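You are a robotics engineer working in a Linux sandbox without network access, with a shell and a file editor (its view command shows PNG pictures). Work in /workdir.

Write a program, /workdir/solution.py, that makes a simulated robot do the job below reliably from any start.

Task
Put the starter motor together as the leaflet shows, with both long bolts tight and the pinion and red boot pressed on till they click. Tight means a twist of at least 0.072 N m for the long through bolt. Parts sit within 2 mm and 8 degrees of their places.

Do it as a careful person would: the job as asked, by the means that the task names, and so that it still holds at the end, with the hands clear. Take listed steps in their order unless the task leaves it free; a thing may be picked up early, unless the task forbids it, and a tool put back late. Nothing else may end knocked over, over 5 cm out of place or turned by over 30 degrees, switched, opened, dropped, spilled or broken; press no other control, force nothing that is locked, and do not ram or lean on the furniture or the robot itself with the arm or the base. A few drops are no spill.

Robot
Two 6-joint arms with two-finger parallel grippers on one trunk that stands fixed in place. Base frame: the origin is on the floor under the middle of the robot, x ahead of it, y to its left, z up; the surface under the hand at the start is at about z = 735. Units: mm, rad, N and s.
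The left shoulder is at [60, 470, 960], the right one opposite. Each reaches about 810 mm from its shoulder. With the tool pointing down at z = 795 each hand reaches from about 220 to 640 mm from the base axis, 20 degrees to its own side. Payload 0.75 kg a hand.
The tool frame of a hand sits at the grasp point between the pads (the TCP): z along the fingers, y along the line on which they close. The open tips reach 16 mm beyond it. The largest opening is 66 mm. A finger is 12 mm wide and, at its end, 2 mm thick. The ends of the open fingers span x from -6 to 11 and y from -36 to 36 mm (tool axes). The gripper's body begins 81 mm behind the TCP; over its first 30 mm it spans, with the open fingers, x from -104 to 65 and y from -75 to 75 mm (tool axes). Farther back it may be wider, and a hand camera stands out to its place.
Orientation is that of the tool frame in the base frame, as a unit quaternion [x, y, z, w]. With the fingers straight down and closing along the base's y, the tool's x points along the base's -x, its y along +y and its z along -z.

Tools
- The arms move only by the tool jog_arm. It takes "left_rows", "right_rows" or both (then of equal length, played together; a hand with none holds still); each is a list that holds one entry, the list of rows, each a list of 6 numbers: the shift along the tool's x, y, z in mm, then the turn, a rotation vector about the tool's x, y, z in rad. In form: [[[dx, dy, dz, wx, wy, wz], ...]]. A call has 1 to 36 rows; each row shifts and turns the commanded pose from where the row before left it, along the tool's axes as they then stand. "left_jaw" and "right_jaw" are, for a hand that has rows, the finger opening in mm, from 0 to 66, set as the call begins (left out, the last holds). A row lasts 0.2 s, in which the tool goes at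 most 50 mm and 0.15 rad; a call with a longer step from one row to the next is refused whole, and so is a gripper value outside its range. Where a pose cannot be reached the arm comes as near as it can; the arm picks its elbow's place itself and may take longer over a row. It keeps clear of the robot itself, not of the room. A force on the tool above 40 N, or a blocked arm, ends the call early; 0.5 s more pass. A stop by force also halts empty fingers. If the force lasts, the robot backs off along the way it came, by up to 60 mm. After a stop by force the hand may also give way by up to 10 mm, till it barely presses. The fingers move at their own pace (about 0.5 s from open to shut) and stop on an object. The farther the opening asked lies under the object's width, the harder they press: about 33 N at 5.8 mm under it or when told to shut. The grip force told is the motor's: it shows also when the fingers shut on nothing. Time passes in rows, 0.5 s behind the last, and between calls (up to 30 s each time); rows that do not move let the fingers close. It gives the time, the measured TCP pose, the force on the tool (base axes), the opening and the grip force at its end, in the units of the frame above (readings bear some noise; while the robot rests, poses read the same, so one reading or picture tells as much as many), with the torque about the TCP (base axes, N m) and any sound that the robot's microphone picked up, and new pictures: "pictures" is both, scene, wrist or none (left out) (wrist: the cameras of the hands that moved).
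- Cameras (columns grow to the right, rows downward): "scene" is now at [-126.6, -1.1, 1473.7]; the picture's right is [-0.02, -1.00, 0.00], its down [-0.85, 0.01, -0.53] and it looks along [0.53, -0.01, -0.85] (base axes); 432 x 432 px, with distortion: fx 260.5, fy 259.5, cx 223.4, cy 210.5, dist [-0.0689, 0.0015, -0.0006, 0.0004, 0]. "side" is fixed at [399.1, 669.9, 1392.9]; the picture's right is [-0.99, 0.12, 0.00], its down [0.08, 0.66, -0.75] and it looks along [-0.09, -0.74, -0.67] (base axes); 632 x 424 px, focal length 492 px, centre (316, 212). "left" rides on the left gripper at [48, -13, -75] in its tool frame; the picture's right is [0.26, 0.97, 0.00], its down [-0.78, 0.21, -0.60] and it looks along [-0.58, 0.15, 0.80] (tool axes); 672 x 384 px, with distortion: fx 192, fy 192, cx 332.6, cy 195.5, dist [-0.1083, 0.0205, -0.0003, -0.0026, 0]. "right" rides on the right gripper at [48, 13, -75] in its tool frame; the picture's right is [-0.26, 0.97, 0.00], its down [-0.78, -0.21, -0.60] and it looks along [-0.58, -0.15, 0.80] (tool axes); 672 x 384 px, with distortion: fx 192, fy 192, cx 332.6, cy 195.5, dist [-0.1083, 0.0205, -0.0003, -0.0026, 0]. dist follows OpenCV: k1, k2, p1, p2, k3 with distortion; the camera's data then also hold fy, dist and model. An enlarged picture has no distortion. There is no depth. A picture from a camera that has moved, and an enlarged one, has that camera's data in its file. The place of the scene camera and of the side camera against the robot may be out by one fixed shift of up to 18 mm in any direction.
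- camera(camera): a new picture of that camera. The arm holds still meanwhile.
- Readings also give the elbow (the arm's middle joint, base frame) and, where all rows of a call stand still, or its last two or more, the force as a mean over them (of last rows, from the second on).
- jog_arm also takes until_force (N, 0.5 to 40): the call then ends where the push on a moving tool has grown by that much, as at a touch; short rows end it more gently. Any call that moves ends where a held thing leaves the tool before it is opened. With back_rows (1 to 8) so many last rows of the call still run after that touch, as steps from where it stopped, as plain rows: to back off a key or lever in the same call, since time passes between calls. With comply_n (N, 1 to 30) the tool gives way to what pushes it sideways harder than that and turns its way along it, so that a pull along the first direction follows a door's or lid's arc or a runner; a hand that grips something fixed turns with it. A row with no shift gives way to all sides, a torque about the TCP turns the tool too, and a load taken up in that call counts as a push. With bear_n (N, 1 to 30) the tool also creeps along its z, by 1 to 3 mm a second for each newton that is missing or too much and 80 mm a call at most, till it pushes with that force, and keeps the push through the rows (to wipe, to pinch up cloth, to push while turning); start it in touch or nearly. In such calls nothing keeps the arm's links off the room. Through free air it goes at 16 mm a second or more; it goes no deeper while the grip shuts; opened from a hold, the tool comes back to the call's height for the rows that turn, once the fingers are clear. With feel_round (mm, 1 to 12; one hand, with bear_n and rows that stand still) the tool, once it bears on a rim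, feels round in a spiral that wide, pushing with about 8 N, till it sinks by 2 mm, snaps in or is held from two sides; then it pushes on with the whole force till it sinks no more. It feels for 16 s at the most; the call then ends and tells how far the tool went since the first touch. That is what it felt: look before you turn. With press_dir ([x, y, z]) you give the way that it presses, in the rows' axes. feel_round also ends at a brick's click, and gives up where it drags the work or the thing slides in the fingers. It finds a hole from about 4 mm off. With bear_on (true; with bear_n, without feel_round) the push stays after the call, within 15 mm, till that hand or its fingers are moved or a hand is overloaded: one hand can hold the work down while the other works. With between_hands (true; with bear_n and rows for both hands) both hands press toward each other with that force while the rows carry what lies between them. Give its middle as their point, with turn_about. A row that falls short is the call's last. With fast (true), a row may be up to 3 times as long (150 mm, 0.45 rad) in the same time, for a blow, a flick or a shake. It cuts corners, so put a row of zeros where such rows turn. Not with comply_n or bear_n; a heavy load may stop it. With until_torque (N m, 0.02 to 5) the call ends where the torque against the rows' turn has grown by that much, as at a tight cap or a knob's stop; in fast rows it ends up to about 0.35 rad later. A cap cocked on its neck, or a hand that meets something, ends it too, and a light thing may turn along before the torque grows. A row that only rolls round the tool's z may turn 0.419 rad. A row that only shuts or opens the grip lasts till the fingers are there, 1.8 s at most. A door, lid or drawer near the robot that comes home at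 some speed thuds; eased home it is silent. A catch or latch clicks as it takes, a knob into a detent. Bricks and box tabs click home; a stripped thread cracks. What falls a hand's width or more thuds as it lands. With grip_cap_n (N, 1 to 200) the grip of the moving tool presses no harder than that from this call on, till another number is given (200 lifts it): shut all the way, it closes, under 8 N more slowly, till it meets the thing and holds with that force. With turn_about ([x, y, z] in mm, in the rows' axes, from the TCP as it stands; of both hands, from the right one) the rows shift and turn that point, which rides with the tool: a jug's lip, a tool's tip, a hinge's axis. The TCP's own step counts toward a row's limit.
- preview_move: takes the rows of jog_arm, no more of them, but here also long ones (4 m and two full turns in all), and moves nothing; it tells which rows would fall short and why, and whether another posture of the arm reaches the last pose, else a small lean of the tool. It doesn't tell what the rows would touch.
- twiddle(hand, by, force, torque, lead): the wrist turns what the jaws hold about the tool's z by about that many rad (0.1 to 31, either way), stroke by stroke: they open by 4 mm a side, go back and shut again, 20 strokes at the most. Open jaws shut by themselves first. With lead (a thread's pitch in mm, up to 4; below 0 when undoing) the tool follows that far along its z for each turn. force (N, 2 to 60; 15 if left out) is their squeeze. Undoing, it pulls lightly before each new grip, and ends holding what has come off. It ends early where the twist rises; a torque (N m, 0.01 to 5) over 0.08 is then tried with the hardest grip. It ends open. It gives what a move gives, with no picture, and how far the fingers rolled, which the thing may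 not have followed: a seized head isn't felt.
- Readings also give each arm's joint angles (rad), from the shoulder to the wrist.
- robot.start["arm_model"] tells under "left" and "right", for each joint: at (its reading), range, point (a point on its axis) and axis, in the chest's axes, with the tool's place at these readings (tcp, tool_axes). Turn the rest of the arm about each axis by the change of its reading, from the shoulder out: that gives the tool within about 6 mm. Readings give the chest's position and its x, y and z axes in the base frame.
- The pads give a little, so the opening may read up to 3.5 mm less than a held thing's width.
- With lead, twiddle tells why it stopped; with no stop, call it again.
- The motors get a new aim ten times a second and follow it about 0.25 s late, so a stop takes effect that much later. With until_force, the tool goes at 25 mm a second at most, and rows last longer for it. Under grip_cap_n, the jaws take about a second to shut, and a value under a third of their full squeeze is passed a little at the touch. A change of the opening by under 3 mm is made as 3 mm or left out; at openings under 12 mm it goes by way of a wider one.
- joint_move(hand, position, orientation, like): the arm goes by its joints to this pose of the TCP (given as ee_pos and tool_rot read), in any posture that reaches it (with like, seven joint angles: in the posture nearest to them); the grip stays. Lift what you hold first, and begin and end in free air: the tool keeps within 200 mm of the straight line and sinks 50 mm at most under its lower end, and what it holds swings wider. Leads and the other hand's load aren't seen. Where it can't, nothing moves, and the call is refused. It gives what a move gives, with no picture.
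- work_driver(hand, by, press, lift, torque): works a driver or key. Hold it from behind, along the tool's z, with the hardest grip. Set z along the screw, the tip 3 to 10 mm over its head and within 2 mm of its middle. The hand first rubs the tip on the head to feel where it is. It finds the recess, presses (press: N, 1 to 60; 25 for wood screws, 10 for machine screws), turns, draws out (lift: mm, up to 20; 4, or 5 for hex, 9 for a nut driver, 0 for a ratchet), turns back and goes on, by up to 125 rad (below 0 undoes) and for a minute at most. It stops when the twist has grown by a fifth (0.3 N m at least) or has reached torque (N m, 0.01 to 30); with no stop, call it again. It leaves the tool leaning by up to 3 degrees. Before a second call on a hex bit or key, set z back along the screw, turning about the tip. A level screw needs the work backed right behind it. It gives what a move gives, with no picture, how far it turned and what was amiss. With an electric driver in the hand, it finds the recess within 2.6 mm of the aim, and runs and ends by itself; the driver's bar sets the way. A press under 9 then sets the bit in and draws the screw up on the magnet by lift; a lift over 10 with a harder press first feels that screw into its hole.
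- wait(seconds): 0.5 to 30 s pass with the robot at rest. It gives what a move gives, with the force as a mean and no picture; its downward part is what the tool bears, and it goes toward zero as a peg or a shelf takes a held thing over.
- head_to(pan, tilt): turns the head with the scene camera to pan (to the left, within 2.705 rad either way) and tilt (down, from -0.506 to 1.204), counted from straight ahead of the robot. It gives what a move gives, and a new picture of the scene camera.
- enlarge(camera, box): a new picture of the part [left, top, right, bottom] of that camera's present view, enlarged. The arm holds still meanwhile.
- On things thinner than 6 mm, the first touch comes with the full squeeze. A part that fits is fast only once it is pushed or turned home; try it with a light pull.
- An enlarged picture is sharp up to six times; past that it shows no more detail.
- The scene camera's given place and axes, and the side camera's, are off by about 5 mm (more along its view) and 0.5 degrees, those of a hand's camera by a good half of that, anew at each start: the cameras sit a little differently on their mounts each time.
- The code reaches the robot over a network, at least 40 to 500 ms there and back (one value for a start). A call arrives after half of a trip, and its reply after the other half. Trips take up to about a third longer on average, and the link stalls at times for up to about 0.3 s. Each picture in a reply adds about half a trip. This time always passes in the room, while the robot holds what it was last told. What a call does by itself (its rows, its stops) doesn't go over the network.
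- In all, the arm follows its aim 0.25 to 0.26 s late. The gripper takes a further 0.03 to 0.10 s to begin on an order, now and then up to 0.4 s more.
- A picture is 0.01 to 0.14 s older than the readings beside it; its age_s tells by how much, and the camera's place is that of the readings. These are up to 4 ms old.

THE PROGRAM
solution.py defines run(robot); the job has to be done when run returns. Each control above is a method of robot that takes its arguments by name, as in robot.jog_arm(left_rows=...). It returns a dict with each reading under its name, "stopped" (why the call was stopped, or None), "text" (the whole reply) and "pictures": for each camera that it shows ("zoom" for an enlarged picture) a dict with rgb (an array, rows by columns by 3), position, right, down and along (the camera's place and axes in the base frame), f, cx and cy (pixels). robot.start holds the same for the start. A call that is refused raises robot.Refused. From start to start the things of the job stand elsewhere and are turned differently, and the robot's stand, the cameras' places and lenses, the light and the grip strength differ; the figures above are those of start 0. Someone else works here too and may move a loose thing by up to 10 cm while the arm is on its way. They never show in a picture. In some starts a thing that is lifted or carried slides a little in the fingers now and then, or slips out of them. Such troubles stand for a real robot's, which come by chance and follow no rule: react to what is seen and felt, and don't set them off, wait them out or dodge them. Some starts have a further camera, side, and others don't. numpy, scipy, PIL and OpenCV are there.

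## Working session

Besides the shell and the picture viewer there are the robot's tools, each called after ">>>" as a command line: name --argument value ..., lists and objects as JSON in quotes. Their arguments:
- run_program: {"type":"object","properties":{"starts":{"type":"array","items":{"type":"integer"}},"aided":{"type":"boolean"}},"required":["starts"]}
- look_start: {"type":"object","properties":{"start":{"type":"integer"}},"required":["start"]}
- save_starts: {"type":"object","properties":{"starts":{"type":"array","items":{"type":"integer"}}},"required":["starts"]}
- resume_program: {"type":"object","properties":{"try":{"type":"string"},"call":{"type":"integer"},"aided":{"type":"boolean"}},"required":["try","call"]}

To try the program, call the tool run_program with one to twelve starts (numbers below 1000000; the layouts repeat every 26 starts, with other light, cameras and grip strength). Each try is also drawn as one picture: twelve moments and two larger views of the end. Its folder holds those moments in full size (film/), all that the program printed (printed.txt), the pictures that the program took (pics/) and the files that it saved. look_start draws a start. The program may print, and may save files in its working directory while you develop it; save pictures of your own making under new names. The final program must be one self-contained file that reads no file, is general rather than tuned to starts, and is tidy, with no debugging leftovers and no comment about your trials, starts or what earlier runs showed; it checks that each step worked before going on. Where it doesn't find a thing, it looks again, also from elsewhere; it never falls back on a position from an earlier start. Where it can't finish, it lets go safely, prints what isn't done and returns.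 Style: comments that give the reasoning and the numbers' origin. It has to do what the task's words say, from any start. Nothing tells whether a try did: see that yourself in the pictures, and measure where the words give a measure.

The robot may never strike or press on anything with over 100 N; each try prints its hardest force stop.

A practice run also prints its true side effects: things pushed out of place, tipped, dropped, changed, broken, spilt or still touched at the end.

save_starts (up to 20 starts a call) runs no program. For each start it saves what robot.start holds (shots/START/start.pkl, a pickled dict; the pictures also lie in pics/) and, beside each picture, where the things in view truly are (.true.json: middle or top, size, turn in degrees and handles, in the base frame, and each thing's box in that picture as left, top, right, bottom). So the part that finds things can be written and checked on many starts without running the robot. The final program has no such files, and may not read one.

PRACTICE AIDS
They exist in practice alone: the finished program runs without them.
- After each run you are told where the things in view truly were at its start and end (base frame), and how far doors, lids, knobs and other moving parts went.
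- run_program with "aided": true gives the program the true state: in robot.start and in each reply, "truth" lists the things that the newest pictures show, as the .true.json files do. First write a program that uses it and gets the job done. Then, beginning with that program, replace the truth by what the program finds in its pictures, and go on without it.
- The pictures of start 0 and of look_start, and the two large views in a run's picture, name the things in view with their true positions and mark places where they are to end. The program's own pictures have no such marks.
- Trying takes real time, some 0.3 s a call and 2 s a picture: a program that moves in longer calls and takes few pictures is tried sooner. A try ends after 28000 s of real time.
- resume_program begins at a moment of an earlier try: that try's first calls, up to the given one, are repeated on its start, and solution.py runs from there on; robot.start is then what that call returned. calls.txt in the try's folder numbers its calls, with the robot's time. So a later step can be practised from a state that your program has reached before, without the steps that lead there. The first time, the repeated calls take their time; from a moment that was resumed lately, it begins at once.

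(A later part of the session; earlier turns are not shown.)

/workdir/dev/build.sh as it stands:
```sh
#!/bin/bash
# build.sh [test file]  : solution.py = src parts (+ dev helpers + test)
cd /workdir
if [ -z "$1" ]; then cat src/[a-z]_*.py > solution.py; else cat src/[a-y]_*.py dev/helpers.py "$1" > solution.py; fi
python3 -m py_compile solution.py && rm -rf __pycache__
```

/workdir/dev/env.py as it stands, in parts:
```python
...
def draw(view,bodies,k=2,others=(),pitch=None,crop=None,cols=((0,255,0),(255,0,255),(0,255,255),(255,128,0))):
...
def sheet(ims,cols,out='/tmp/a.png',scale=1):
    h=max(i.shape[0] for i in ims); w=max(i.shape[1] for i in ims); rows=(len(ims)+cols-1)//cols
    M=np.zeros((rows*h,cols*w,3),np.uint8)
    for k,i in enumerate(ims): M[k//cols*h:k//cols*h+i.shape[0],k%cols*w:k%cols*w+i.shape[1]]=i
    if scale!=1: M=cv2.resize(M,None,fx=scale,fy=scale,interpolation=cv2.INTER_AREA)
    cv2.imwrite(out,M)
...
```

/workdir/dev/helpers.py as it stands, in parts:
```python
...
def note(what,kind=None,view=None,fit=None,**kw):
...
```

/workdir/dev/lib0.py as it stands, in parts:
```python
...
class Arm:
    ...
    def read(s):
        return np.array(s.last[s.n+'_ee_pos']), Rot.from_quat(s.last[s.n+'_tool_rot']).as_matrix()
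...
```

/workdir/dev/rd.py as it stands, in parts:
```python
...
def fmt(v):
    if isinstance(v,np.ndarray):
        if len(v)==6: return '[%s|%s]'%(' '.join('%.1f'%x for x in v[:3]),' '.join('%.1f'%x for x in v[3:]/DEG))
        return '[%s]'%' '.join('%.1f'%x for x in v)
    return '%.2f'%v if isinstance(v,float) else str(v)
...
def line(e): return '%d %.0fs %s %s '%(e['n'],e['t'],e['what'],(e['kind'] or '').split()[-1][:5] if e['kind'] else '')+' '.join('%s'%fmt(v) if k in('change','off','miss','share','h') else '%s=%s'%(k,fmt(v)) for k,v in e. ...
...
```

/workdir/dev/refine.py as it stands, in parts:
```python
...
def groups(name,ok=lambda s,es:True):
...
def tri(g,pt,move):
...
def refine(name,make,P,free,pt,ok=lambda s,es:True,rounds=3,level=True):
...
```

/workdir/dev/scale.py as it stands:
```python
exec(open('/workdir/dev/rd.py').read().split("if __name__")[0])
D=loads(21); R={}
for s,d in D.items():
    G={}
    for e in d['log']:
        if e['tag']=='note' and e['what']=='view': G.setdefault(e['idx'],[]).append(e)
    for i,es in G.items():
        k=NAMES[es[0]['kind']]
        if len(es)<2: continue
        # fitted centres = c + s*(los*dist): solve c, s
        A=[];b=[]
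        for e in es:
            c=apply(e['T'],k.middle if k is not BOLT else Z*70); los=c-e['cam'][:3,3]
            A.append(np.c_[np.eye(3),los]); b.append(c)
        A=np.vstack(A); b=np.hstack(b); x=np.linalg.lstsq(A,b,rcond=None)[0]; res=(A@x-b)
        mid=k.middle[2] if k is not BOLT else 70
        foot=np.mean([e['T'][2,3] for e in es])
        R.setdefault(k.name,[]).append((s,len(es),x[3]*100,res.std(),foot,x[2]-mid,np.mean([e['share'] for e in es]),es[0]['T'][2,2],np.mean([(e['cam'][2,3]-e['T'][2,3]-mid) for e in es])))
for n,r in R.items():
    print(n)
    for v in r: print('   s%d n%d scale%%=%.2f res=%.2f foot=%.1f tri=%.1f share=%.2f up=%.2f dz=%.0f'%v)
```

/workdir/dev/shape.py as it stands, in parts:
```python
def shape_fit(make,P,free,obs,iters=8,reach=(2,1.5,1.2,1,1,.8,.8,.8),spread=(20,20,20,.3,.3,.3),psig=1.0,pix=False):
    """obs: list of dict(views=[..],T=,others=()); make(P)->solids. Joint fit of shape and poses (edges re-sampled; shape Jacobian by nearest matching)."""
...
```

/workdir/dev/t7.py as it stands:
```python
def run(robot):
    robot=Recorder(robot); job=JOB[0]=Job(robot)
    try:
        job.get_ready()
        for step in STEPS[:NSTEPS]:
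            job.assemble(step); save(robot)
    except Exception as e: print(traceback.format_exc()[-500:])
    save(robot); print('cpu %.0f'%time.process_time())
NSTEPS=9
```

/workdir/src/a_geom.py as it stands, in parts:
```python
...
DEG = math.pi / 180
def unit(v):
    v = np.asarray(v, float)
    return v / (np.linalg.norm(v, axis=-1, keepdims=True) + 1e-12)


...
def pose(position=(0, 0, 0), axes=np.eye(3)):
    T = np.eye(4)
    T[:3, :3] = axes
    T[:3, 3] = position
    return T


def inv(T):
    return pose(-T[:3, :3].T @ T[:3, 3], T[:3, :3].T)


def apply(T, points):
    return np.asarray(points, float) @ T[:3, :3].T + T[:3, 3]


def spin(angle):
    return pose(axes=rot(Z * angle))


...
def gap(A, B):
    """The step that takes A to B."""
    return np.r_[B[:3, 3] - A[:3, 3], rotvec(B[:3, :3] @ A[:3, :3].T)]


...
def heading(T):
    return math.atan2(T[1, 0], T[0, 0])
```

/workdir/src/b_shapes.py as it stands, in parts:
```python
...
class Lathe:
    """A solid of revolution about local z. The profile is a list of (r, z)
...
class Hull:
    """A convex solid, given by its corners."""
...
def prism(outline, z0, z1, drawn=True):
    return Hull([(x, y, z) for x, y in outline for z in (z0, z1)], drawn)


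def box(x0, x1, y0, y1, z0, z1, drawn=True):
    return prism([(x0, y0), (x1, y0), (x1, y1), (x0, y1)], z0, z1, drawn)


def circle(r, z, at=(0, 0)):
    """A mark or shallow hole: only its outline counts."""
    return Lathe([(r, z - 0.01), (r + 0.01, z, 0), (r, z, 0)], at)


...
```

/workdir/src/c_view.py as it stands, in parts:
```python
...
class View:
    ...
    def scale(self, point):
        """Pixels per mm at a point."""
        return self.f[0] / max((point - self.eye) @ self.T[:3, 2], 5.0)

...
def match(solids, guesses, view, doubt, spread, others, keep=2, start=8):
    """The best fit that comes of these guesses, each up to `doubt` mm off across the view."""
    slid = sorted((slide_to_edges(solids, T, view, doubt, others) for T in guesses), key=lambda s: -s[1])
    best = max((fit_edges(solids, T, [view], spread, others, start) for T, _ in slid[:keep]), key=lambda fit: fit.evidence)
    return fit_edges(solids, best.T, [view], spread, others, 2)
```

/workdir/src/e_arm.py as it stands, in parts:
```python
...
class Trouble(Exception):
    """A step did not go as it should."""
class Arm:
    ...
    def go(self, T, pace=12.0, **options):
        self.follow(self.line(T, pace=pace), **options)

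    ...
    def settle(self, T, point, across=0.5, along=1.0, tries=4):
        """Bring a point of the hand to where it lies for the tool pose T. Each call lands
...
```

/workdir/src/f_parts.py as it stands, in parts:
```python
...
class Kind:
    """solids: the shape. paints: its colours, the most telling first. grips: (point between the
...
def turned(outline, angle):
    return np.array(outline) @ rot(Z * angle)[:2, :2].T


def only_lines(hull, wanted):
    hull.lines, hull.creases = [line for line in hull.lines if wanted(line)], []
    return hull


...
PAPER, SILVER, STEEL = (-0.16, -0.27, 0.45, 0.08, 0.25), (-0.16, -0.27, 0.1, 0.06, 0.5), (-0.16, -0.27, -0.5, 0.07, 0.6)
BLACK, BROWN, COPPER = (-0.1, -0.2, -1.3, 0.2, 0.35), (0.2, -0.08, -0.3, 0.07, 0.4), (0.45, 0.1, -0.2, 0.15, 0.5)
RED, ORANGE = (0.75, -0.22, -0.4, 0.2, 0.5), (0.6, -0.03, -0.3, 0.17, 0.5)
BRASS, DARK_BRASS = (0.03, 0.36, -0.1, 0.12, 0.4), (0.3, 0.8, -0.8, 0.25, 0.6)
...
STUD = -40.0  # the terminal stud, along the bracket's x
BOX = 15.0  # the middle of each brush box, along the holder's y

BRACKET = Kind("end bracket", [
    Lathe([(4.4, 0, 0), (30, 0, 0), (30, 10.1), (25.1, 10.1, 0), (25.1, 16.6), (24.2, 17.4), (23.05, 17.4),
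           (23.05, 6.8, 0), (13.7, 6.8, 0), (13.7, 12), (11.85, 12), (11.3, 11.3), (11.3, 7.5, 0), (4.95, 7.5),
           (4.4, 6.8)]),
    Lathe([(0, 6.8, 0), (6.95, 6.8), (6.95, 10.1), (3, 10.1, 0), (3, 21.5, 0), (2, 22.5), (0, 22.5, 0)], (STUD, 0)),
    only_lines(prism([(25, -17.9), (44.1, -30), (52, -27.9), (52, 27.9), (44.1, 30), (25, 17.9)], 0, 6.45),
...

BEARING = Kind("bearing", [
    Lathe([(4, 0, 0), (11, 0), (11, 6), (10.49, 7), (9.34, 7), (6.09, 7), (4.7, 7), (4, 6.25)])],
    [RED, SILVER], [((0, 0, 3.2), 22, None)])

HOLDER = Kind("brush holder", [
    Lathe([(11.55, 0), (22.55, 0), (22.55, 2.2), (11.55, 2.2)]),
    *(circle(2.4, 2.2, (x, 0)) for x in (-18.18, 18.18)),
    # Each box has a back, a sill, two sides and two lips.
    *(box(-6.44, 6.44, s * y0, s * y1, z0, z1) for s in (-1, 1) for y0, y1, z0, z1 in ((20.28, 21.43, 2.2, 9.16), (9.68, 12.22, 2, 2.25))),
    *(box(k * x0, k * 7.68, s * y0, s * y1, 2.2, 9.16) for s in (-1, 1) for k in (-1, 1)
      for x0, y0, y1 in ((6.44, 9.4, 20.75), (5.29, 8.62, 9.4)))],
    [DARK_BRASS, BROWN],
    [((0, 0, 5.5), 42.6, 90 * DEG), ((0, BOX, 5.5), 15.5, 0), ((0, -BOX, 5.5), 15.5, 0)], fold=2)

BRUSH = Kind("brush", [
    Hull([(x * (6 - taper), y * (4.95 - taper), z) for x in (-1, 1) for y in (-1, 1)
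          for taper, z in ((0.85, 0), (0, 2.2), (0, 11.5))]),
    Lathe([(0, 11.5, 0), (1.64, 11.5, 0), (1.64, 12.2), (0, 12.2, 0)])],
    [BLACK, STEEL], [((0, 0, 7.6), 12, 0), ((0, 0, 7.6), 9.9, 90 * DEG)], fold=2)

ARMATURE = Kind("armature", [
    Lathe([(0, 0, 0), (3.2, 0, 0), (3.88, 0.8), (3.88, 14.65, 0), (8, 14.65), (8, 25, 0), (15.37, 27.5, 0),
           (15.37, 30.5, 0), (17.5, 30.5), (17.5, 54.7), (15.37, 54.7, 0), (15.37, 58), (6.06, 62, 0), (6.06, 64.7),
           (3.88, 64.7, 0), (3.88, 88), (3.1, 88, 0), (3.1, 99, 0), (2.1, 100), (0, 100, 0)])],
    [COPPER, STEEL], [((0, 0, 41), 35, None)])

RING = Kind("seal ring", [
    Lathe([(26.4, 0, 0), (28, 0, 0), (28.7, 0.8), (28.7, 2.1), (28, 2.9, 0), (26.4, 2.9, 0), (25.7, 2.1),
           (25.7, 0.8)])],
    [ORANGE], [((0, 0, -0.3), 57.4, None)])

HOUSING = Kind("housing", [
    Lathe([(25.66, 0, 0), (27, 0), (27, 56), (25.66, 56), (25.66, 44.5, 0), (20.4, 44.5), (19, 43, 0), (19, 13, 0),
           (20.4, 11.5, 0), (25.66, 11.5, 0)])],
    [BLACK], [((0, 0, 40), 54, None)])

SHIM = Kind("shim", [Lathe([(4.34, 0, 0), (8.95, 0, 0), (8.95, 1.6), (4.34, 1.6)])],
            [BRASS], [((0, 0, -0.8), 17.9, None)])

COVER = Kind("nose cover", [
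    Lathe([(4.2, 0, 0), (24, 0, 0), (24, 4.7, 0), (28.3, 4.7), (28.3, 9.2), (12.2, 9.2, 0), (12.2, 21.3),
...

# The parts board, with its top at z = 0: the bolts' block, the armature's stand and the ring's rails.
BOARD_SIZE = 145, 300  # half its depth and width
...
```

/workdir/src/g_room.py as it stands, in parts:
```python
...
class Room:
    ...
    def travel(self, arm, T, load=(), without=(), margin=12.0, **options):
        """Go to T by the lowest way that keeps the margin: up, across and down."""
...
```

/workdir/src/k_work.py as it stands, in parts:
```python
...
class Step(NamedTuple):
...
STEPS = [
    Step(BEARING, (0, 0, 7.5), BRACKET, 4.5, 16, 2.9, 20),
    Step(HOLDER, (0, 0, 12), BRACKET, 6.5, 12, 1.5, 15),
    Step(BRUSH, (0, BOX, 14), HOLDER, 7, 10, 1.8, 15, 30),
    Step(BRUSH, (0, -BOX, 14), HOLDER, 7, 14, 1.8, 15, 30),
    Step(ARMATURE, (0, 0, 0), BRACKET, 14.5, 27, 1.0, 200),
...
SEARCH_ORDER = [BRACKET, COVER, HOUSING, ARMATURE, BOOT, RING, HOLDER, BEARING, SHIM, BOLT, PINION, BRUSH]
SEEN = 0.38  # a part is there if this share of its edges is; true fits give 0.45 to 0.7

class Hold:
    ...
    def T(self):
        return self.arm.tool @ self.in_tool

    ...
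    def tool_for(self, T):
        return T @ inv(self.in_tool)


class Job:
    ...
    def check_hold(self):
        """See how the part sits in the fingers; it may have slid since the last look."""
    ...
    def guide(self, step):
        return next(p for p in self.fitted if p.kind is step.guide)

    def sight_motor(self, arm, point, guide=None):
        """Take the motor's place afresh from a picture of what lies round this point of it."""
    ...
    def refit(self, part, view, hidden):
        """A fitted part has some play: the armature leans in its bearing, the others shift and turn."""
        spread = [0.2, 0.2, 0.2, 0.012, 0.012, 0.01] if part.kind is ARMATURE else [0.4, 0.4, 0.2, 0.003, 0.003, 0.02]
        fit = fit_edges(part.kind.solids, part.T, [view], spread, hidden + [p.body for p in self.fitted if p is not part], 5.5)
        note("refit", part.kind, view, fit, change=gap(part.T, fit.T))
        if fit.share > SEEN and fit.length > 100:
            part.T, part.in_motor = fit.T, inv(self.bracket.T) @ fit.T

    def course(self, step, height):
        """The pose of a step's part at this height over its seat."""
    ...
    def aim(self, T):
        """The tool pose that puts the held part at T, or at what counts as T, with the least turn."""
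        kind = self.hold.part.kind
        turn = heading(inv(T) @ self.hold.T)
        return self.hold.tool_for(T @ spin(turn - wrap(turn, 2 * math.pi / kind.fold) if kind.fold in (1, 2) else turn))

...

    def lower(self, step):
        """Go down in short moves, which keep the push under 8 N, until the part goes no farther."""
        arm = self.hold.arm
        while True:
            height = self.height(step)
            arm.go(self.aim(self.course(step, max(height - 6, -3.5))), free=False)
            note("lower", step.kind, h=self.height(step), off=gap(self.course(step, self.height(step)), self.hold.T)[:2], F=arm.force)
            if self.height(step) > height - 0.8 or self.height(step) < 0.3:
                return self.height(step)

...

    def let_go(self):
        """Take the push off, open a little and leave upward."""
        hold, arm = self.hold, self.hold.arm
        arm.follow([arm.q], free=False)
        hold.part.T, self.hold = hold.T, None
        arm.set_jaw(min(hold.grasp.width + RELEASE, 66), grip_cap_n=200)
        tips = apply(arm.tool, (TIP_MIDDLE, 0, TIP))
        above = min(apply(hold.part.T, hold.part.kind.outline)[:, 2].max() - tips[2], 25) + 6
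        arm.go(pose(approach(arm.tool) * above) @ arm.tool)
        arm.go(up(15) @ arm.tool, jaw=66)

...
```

View /tmp/a.png

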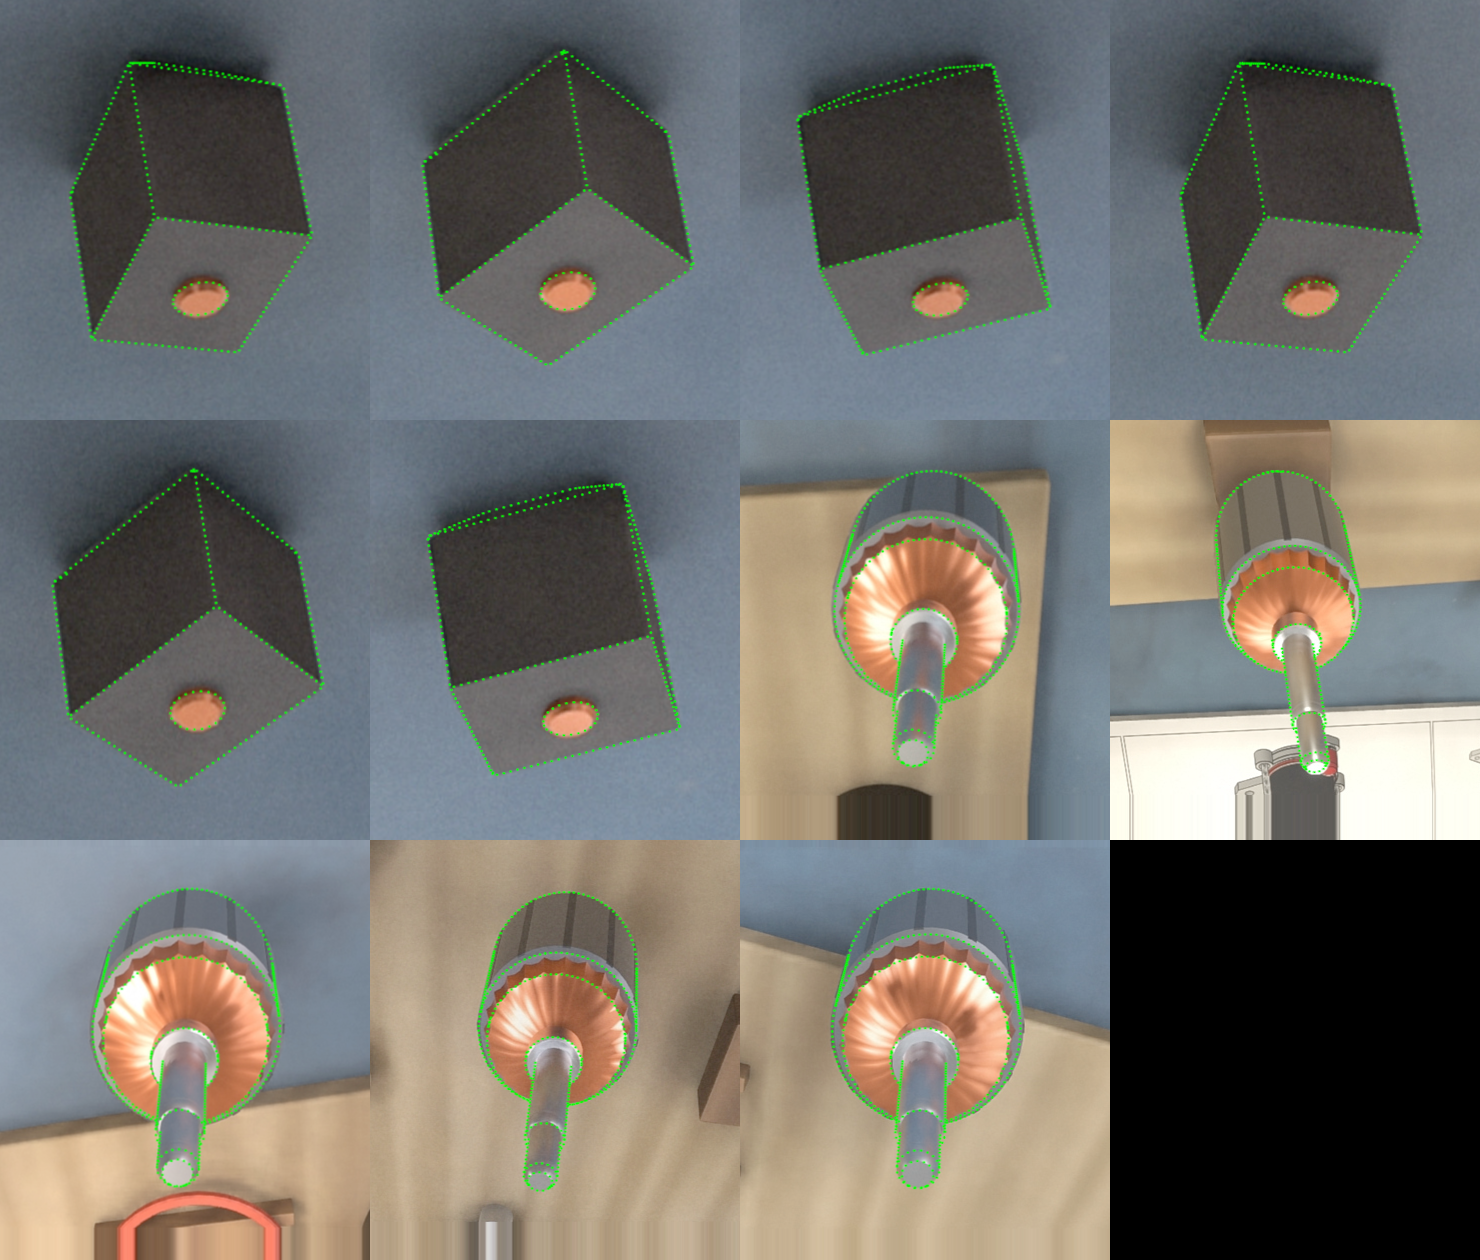

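```bash
cd /workdir && rm -f /tmp/a.png && cat > /tmp/v.py <<'E'
exec(open('/workdir/dev/refine.py').read())
def arm(P): 
    g=P.get
    return [Lathe([(0,g('z0'),0),(g('r0'),g('z0'),0),(g('rs'),g('z0')+g('c')),(g('rs'),g('z1'),0),(g('rc'),g('z1')),(g('rc'),g('za'),0),(g('rw'),g('zb'),0),(g('rw'),g('z2'),0),(g('R'),g('z2')),(g('R'),g('z3')),(g('rw'),g('z3'),0),(g('rw'),g('z4')),(g('rk'),62,0),(g('rk'),g('z5')),(g('rs'),g('z5'),0),(g('rs'),g('z6')),(g('rt'),g('z6'),0),(g('rt'),g('z7')),(g('re'),100),(0,100,0)])]
P=dict(z0=0.5,r0=3.,c=.8,za=25,zb=27.5,rs=3.83,z1=15,rc=8,rw=15.1,z2=30.92,R=17.37,z3=55.56,z4=58.88,rk=6.0,z5=64.9,z6=88.6,rt=3.12,z7=98.6,re=2.29)
P,obs=refine('armature',arm,P,'z0 r0 z1 rc za zb'.split(),Z*60,lambda s,es:s==8,level=False)
ims=[draw(o['views'][0],[(arm(P),o['T'])],1.1,others=o['others'],pitch=1.2) for o in obs]
def hou(P):
    g=P.get; H=g('H')
    return [Lathe([(g('ri'),0,0),(g('R'),0),(g('R'),H),(g('ri'),H),(g('ri'),H-g('m'),0),(g('r1'),H-g('m')),(g('r2'),H-g('m')-1.5,0),(g('r2'),g('m')+1.5,0),(g('r1'),g('m'),0),(g('ri'),g('m'),0)])]
P,obs=refine('housing',hou,dict(ri=25.75,R=27.1,H=56.2,m=11.5,r1=20.5,r2=19),'ri R H m r1 r2'.split(),Z*45,lambda s,es:s!=9)
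ims+=[draw(o['views'][0],[(hou(P),o['T'])],1.1,others=o['others'],pitch=1.2) for o in obs[:1]]
def boot(P):
    g=P.get
    return [Lathe([(0,12,0),(g('ri'),12,0),(g('ri'),g('zi')),(g('rc'),0),(g('R'),0),(g('R'),g('z1')),(g('r2'),15,0),(g('r3'),16.8,0),(g('r4'),g('H')),(0,g('H'),0)])]
P,obs=refine('boot',boot,dict(ri=3.33,zi=1,rc=4.46,R=7.45,z1=12.8,r2=6.9,r3=5.6,r4=3.1,H=18),'ri zi rc R z1 r2 r3 r4 H'.split(),Z*9,level=False)
ims+=[draw(o['views'][0],[(boot(P),o['T'])],1.1,others=o['others'],pitch=.7) for o in obs[:2]]
sheet(ims,2)
E
time python3 /tmp/v.py
```

```text
armature scale 0.37 sd 0.00 res 0.30 [703.2]
share 0.427 z0=0.67(0.09), r0=3.00(1.00), z1=15.54(0.06), rc=8.13(0.04), za=25.57(0.19), zb=28.00(0.34)
armature scale 0.02 sd 0.00 res 0.41 [703.2]
share 0.392 z0=0.75(0.09), r0=3.00(1.00), z1=15.65(0.06), rc=8.10(0.04), za=25.88(0.17), zb=27.98(0.77)
armature scale 0.24 sd 0.00 res 0.38 [703.2]
share 0.385 z0=0.96(0.09), r0=3.00(1.00), z1=15.77(0.06), rc=8.07(0.04), za=25.88(1.00), zb=27.98(1.00)
armature FINAL scale 0.80 sd 0.00 res 0.72 [703.1] 0.4006340792099073
housing scale -0.47 sd 0.15 res 0.27 [744.7 743.  743.1 733.3 735.8]
share 0.605 ri=25.74(0.02), R=27.17(0.02), H=55.89(0.06), m=13.37(0.04), r1=20.30(0.02), r2=18.78(0.04)
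housing scale 0.16 sd 0.09 res 0.18 [744.8 743.1 743.3 733.6 736. ]
share 0.580 ri=25.59(0.02), R=27.15(0.02), H=55.91(0.06), m=13.61(0.03), r1=20.14(0.02), r2=18.77(0.04)
housing scale -0.03 sd 0.07 res 0.18 [744.8 743.1 743.3 733.6 736. ]
share 0.582 ri=25.56(0.02), R=27.15(0.02), H=55.96(0.07), m=13.62(0.03), r1=20.12(0.02), r2=18.77(0.04)
housing FINAL scale -0.07 sd 0.10 res 0.22 [744.8 743.1 743.3 733.5 736. ] 0.584990795061531
boot scale -0.18 sd 0.17 res 0.29 [743.2 734.  742.8]
share 0.602 ri=3.36(0.05), zi=0.97(0.04), rc=4.49(0.03), R=7.48(0.01), z1=12.76(0.01), r2=6.71(0.03), r3=5.52(0.04), r4=3.12(0.04), H=18.02(0.02)
boot scale 0.05 sd 0.07 res 0.13 [743.2 734.  742.8]
share 0.576 ri=3.36(0.05), zi=0.97(0.04), rc=4.57(0.08), R=7.48(0.01), z1=12.73(0.01), r2=6.67(0.03), r3=5.33(0.04), r4=3.20(0.04), H=18.00(0.02)
boot scale 0.03 sd 0.06 res 0.11 [743.2 734.  742.8]
share 0.578 ri=3.36(0.05), zi=0.97(0.04), rc=4.51(0.03), R=7.48(0.01), z1=12.72(0.01), r2=6.65(0.03), r3=5.20(0.04), r4=3.26(0.04), H=17.99(0.02)
boot FINAL scale 0.04 sd 0.18 res 0.23 [743.3 734.  742.9] 0.5808976154840797
real	0m6.447s
user	0m6.275s
sys	0m0.342s
```

View /tmp/a.png

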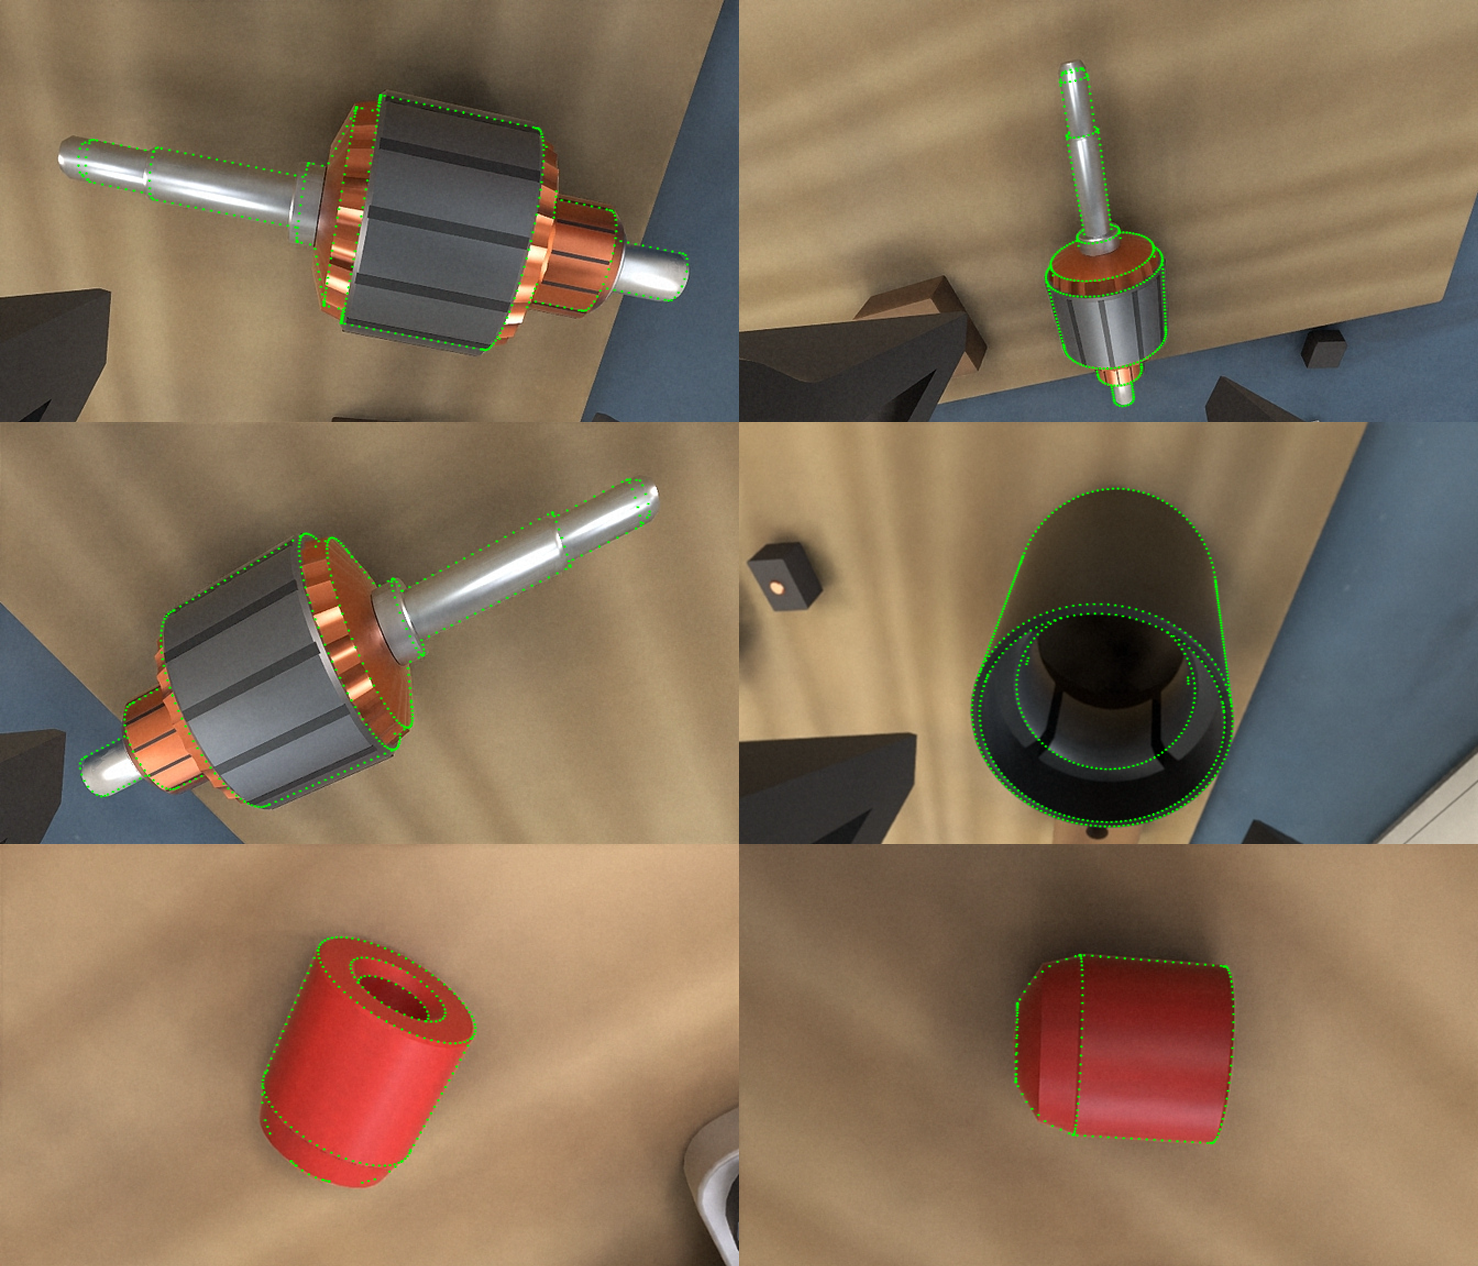

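```bash
cd /workdir && rm -f /tmp/a.png && cat > /tmp/v.py <<'E'
exec(open('/workdir/dev/refine.py').read())
def arm(P): 
    g=P.get
    return [Lathe([(0,g('z0'),0),(g('r0'),g('z0'),0),(g('rs'),g('z0')+g('c')),(g('rs'),g('z1'),0),(g('rc'),g('z1')),(g('rc'),g('za'),0),(g('rw'),g('zb'),0),(g('rw'),g('z2'),0),(g('R'),g('z2')),(g('R'),g('z3')),(g('rw'),g('z3'),0),(g('rw'),g('z4')),(g('rk'),g('zk')),(g('rk'),g('z5')),(g('rs'),g('z5'),0),(g('rs'),g('z6')),(g('rt'),g('z6'),0),(g('rt'),g('z7')),(g('re'),100),(0,100,0)])]
P=dict(z0=0.5,r0=3.,c=.8,za=25,zb=27.5,rs=3.83,z1=15,rc=8,rw=15.1,z2=30.92,R=17.37,z3=55.56,z4=58.88,rk=6.0,zk=62,z5=64.9,z6=88.6,rt=3.12,z7=98.6,re=2.29)
g=groups('armature',lambda s,es:s==8)[0]
for o in g:
    v=o['views'][0]; c=apply(o['T'],Z*50); los=unit(c-v.eye)
    f=match(arm(P),[pose(los*d)@o['T'] for d in range(-9,10,3)],v,6,[10,10,10,.05,.05,.1],o['others'],keep=7,start=8)
    print(f.share,fmt(gap(o['T'],f.T)),apply(f.T,Z*50),f.T[:3,2]); o['T']=f.T
for r in range(3):
    print(tri(g,Z*50,False))
    P=shape_fit(arm,P,'z0 r0 c z1 rc za zb rs z2 R z3 z4 rk zk z5 z6 rt z7 re rw'.split(),g,iters=4,reach=(3,2,1.5,1))
ims=[draw(o['views'][0],[(arm(P),o['T'])],2,others=o['others'],pitch=1.2) for o in g[::2]]
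sheet(ims,1)
E
time python3 /tmp/v.py
```

```text
0.4353186578030166 [0.8 -0.8 -1.9|0.3 0.3 -0.0] [520.31 199.36 760.76] [-0.99  0.11  0.  ]
0.4488260163673329 [1.4 -0.5 -1.7|0.1 0.6 -0.2] [520.56 200.58 762.2 ] [-0.99  0.11 -0.01]
0.37591143620320117 [1.1 0.7 -1.3|-0.4 0.5 0.3] [520.03 201.31 761.91] [-0.99  0.1  -0.  ]
(np.float64(1.3919348408393262), np.float64(0.421966552534694), np.float64(713.3269863094797))
share 0.503 z0=0.55(0.71), r0=3.00(1.00), c=0.85(0.71), z1=15.44(0.10), rc=8.06(0.04), za=25.54(0.26), zb=27.94(0.31), rs=3.81(0.02), z2=30.92(0.08), R=17.06(0.03), z3=55.11(0.08), z4=58.68(0.08), rk=6.01(0.05), zk=61.40(0.08), z5=65.42(0.08), z6=88.10(0.12), rt=2.94(0.04), z7=97.51(0.30), re=1.97(0.14), rw=15.29(0.06)
(np.float64(0.14713202767211442), np.float64(0.19852932071728893), np.float64(713.2003921582221))
share 0.503 z0=0.53(0.71), r0=3.00(1.00), c=0.83(0.71), z1=15.40(0.08), rc=8.09(0.04), za=25.65(0.21), zb=27.92(1.00), rs=3.80(0.02), z2=30.75(0.06), R=17.03(0.03), z3=54.92(0.06), z4=58.52(0.06), rk=6.01(0.05), zk=61.25(0.07), z5=65.32(0.07), z6=87.98(0.11), rt=2.93(0.04), z7=97.35(0.32), re=2.27(0.13), rw=15.42(0.06)
(np.float64(0.1431845711437063), np.float64(0.17741730759680252), np.float64(713.1640450856698))
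share 0.502 z0=0.56(0.71), r0=3.00(1.00), c=0.86(0.71), z1=15.47(0.09), rc=8.14(0.04), za=25.74(0.17), zb=27.98(0.57), rs=3.80(0.02), z2=30.75(0.07), R=17.00(0.03), z3=54.89(0.07), z4=58.48(0.07), rk=6.00(0.05), zk=61.22(0.07), z5=65.28(0.07), z6=87.90(0.11), rt=2.92(0.03), z7=97.33(0.37), re=2.86(0.09), rw=15.44(0.06)
real	0m3.181s
user	0m3.222s
sys	0m0.143s
```

View /tmp/a.png

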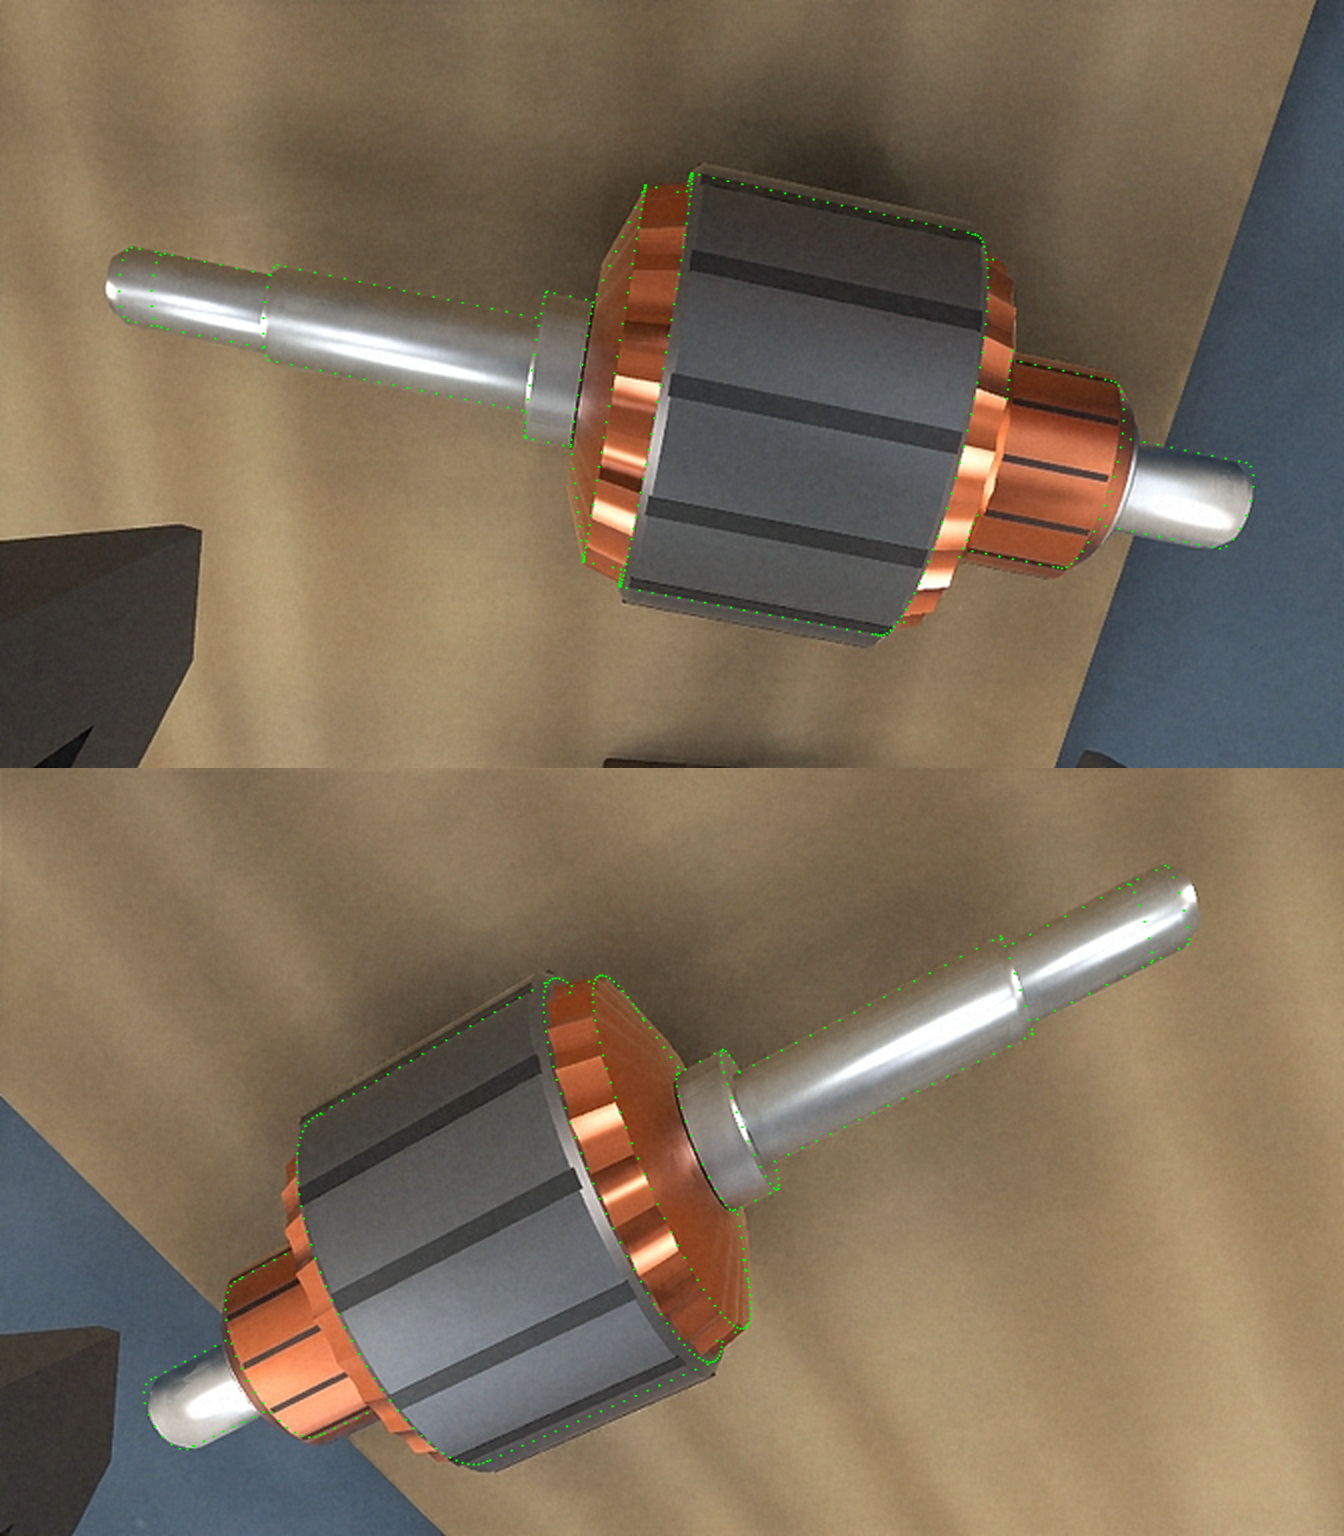

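```bash
cd /workdir && python3 - <<'E'
s=open('src/f_parts.py').read()
a=s.index('BEARING = Kind('); b=s.index('# The parts board')
s=s[:a]+'''BEARING = Kind("bearing", [
    Lathe([(3.97, 0, 0), (10.91, 0), (10.91, 5.95), (10.41, 6.95), (9.27, 6.95), (6.04, 6.95), (4.66, 6.95), (3.97, 6.2)])],
    [RED, SILVER], [((0, 0, 4.1), 22, None)])

HOLDER = Kind("brush holder", [
    Lathe([(11.43, 0), (22.32, 0), (22.32, 2.17), (11.43, 2.17)]),
    *(circle(2.37, 2.17, (x, 0)) for x in (-18, 18)),
    # Each box has a back, a sill, two sides and two lips.
    *(box(-6.37, 6.37, s * y0, s * y1, z0, z1) for s in (-1, 1)
      for y0, y1, z0, z1 in ((20.07, 21.21, 2.17, 9.06), (9.58, 12.09, 2, 2.22))),
    *(box(k * x0, k * 7.6, s * y0, s * y1, 2.17, 9.06) for s in (-1, 1) for k in (-1, 1)
      for x0, y0, y1 in ((6.37, 9.3, 20.53), (5.23, 8.53, 9.3)))],
    [DARK_BRASS, BROWN],
    [((0, 0, 5.5), 42.4, 90 * DEG), ((0, BOX, 5.5), 15.2, 0), ((0, -BOX, 5.5), 15.2, 0)], fold=2)

BRUSH = Kind("brush", [
    Hull([(x * (5.97 - chamfer), y * (4.87 - chamfer), z) for x in (-1, 1) for y in (-1, 1)
          for chamfer, z in ((0.7, 0), (0, 0.67), (0, 11.3))]),
    Lathe([(0, 11.3, 0), (1.64, 11.3, 0), (1.64, 11.99), (0, 11.99, 0)])],
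    [BLACK, STEEL], [((0, 0, 7.8), 12, 0), ((0, 0, 7.8), 9.8, 90 * DEG)], fold=2)

ARMATURE = Kind("armature", [
    Lathe([(0, 0, 0), (3, 0, 0), (3.82, 0.85), (3.82, 13.5, 0), (8.15, 14.9), (8.15, 25, 0), (15.1, 27.4, 0),
           (15.1, 30, 0), (17.37, 30), (17.37, 54.5), (15.1, 54.5, 0), (15.1, 57.9), (6, 60.7), (6, 64.2),
           (3.82, 64.2, 0), (3.82, 87.5), (3.05, 87.5, 0), (3.05, 98.6, 0), (2, 99.8), (0, 99.8, 0)])],
    [COPPER, STEEL], [((0, 0, 41), 35, None)])

RING = Kind("seal ring", [
    Lathe([(26.3, 0, 0), (27.9, 0, 0), (28.59, 0.8), (28.59, 2.1), (27.9, 2.9, 0), (26.3, 2.9, 0), (25.6, 2.1),
           (25.6, 0.8)])],
    [ORANGE], [((0, 0, -0.3), 57.2, None)])

HOUSING = Kind("housing", [
    Lathe([(25.56, 0, 0), (27.15, 0), (27.15, 56), (25.56, 56), (25.56, 42.4, 0), (20.12, 42.4), (18.77, 40.9, 0),
           (18.77, 15.1, 0), (20.12, 13.6, 0), (25.56, 13.6, 0)])],
    [BLACK], [((0, 0, 40), 54.3, None)])

SHIM = Kind("shim", [Lathe([(4.36, 0, 0), (8.99, 0, 0), (8.99, 1.6), (4.36, 1.6)])],
            [BRASS], [((0, 0, -0.8), 18, None)])

COVER = Kind("nose cover", [
    Lathe([(4.22, 0, 0), (24.1, 0, 0), (24.1, 4.72, 0), (28.44, 4.72), (28.44, 9.25), (12.26, 9.25, 0), (12.26, 21.4),
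           (11.66, 22.1), (4.92, 22.1), (4.22, 21.4)]),
    *(Lathe([(2.61, 4.22, 0), (6.91, 4.22), (6.91, 9.9), (3.07, 9.9), (2.61, 9.45)], (0, y)) for y in (-34.15, 34.15))],
    [SILVER], [((0, 0, 12.5), 24.5, None)], fold=2)

BOLT = Kind("through bolt", [
    Lathe([(0, 0, 0), (1.9, 0, 0), (2.54, 0.6), (2.54, 69.8, 0), (4.47, 69.8), (4.47, 72.84), (3.63, 74), (2.86, 74),
           (0, 71, 0)])],
    [SILVER], [((0, 0, 69), 8.9, None)])

PINION = Kind("pinion", [
    Lathe([(3.24, 0, 0), (8.83, 0, 0), (8.83, 10.17, 0), (5.77, 10.17), (5.77, 13.22), (3.94, 13.22), (3.24, 12.6)]),
    *(only_lines(prism(turned([(8.62, -1.99), (10.92, -1.29), (10.92, 1.29), (8.62, 1.99)], k * 40 * DEG), 0, 10.17),
                 lambda line: np.hypot(line[:, 0], line[:, 1]).max() > 10) for k in range(9))],
    [STEEL], [((0, 0, 4), 21.5, None)], fold=9)

BOOT = Kind("boot", [
    Lathe([(0, 12, 0), (3.36, 12, 0), (3.36, 0.97), (4.51, 0), (7.48, 0), (7.48, 12.72), (6.65, 15, 0), (5.2, 16.8, 0),
           (3.26, 18), (0, 18, 0)])],
    [RED], [((0, 0, 7), 15, None)])

'''+s[b:]
s=s.replace("BOX = 15.0  #","BOX = 14.7  #")
open('src/f_parts.py','w').write(s)

s=open('src/k_work.py').read()
s=s.replace("Step(BEARING, (0, 0, 7.5), BRACKET, 4.5, 16, 2.9, 20)","Step(BEARING, (0, 0, 7.5), BRACKET, 4.5, 16, 3.0, 20)")
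s=s.replace("Step(HOLDER, (0, 0, 12), BRACKET, 6.5, 12, 1.5, 15)","Step(HOLDER, (0, 0, 12.5), BRACKET, 6, 12, 1.8, 15)")
s=s.replace("(0, BOX, 14), HOLDER, 7, 10, 1.8,","(0, BOX, 14.7), HOLDER, 6.9, 10, 3.0,").replace("(0, -BOX, 14), HOLDER, 7, 14, 1.8,","(0, -BOX, 14.7), HOLDER, 6.9, 14, 3.0,")
s=s.replace("[0.4, 0.4, 0.2, 0.003, 0.003, 0.02]","[0.4, 0.4, 0.1, 0.003, 0.003, 0.02]")
a=s.index("    def lower(self"); b=s.index("    def let_go(")
s=s[:a]+'''    def lower(self, step, shift):
        """Go down in short moves, which keep the push under 8 N, until the part goes no farther."""
        arm = self.hold.arm
        while True:
            height = self.height(step)
            arm.go(self.aim(shift @ self.course(step, max(height - 6, -3.5))), free=False)
            note("lower", step.kind, h=self.height(step), off=gap(self.course(step, self.height(step)), self.hold.T)[:2], F=arm.force)
            if self.height(step) > height - 0.8 or self.height(step) < 0.3:
                return self.height(step)

    def insert(self, step, plan):
        hold, arm = self.hold, self.hold.arm
        turn = spin(heading(inv(self.course(step, 0)) @ plan.target))
        self.room.travel(arm, hold.tool_for(self.course(step, step.clear + 9) @ turn), [hold.hull], margin=8)
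        self.check_hold()
        self.sight_motor(arm, self.course(step, step.mouth)[:3, 3], self.guide(step))
        arm.go(self.aim(self.course(step, step.clear + 3)))
        height = step.mouth + 3.5
        for offset in TRIES:
            arm.go(self.aim(self.course(step, height + 1)))
            self.check_hold()
            view = self.sight_motor(arm, self.course(step, min(height, step.mouth))[:3, 3], self.guide(step))
            shift = pose(offset * unit((hold.T[:3, 3] - view.eye) * [1, 1, 0]))
            arm.settle(self.aim(shift @ self.course(step, height)), hold.in_tool[:3, 3], across=0.5, along=1.5)
            note("settled", step.kind, off=gap(self.course(step, height), hold.T)[:3], offset=offset)
            reached = self.lower(step, shift)
            if reached < step.drop:
                return
            height = reached + 3.5
        raise Trouble(f"the {step.kind.name} does not go in")

'''+s[b:]
s=s.replace('''SEEN = 0.38 ''','''# A picture tells least well how far off a thing is: further tries shift the aim along the line of sight (mm).
TRIES = [0, 0, -0.6, 0.6, 0, -1.1, 1.1, -0.4, 0.4, 0]
SEEN = 0.38 ''')
open('src/k_work.py','w').write(s)
E
sed -i 's/^NSTEPS=9/NSTEPS=11/' dev/t7.py; dev/build.sh dev/t7.py
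```

```text
(no output)
```

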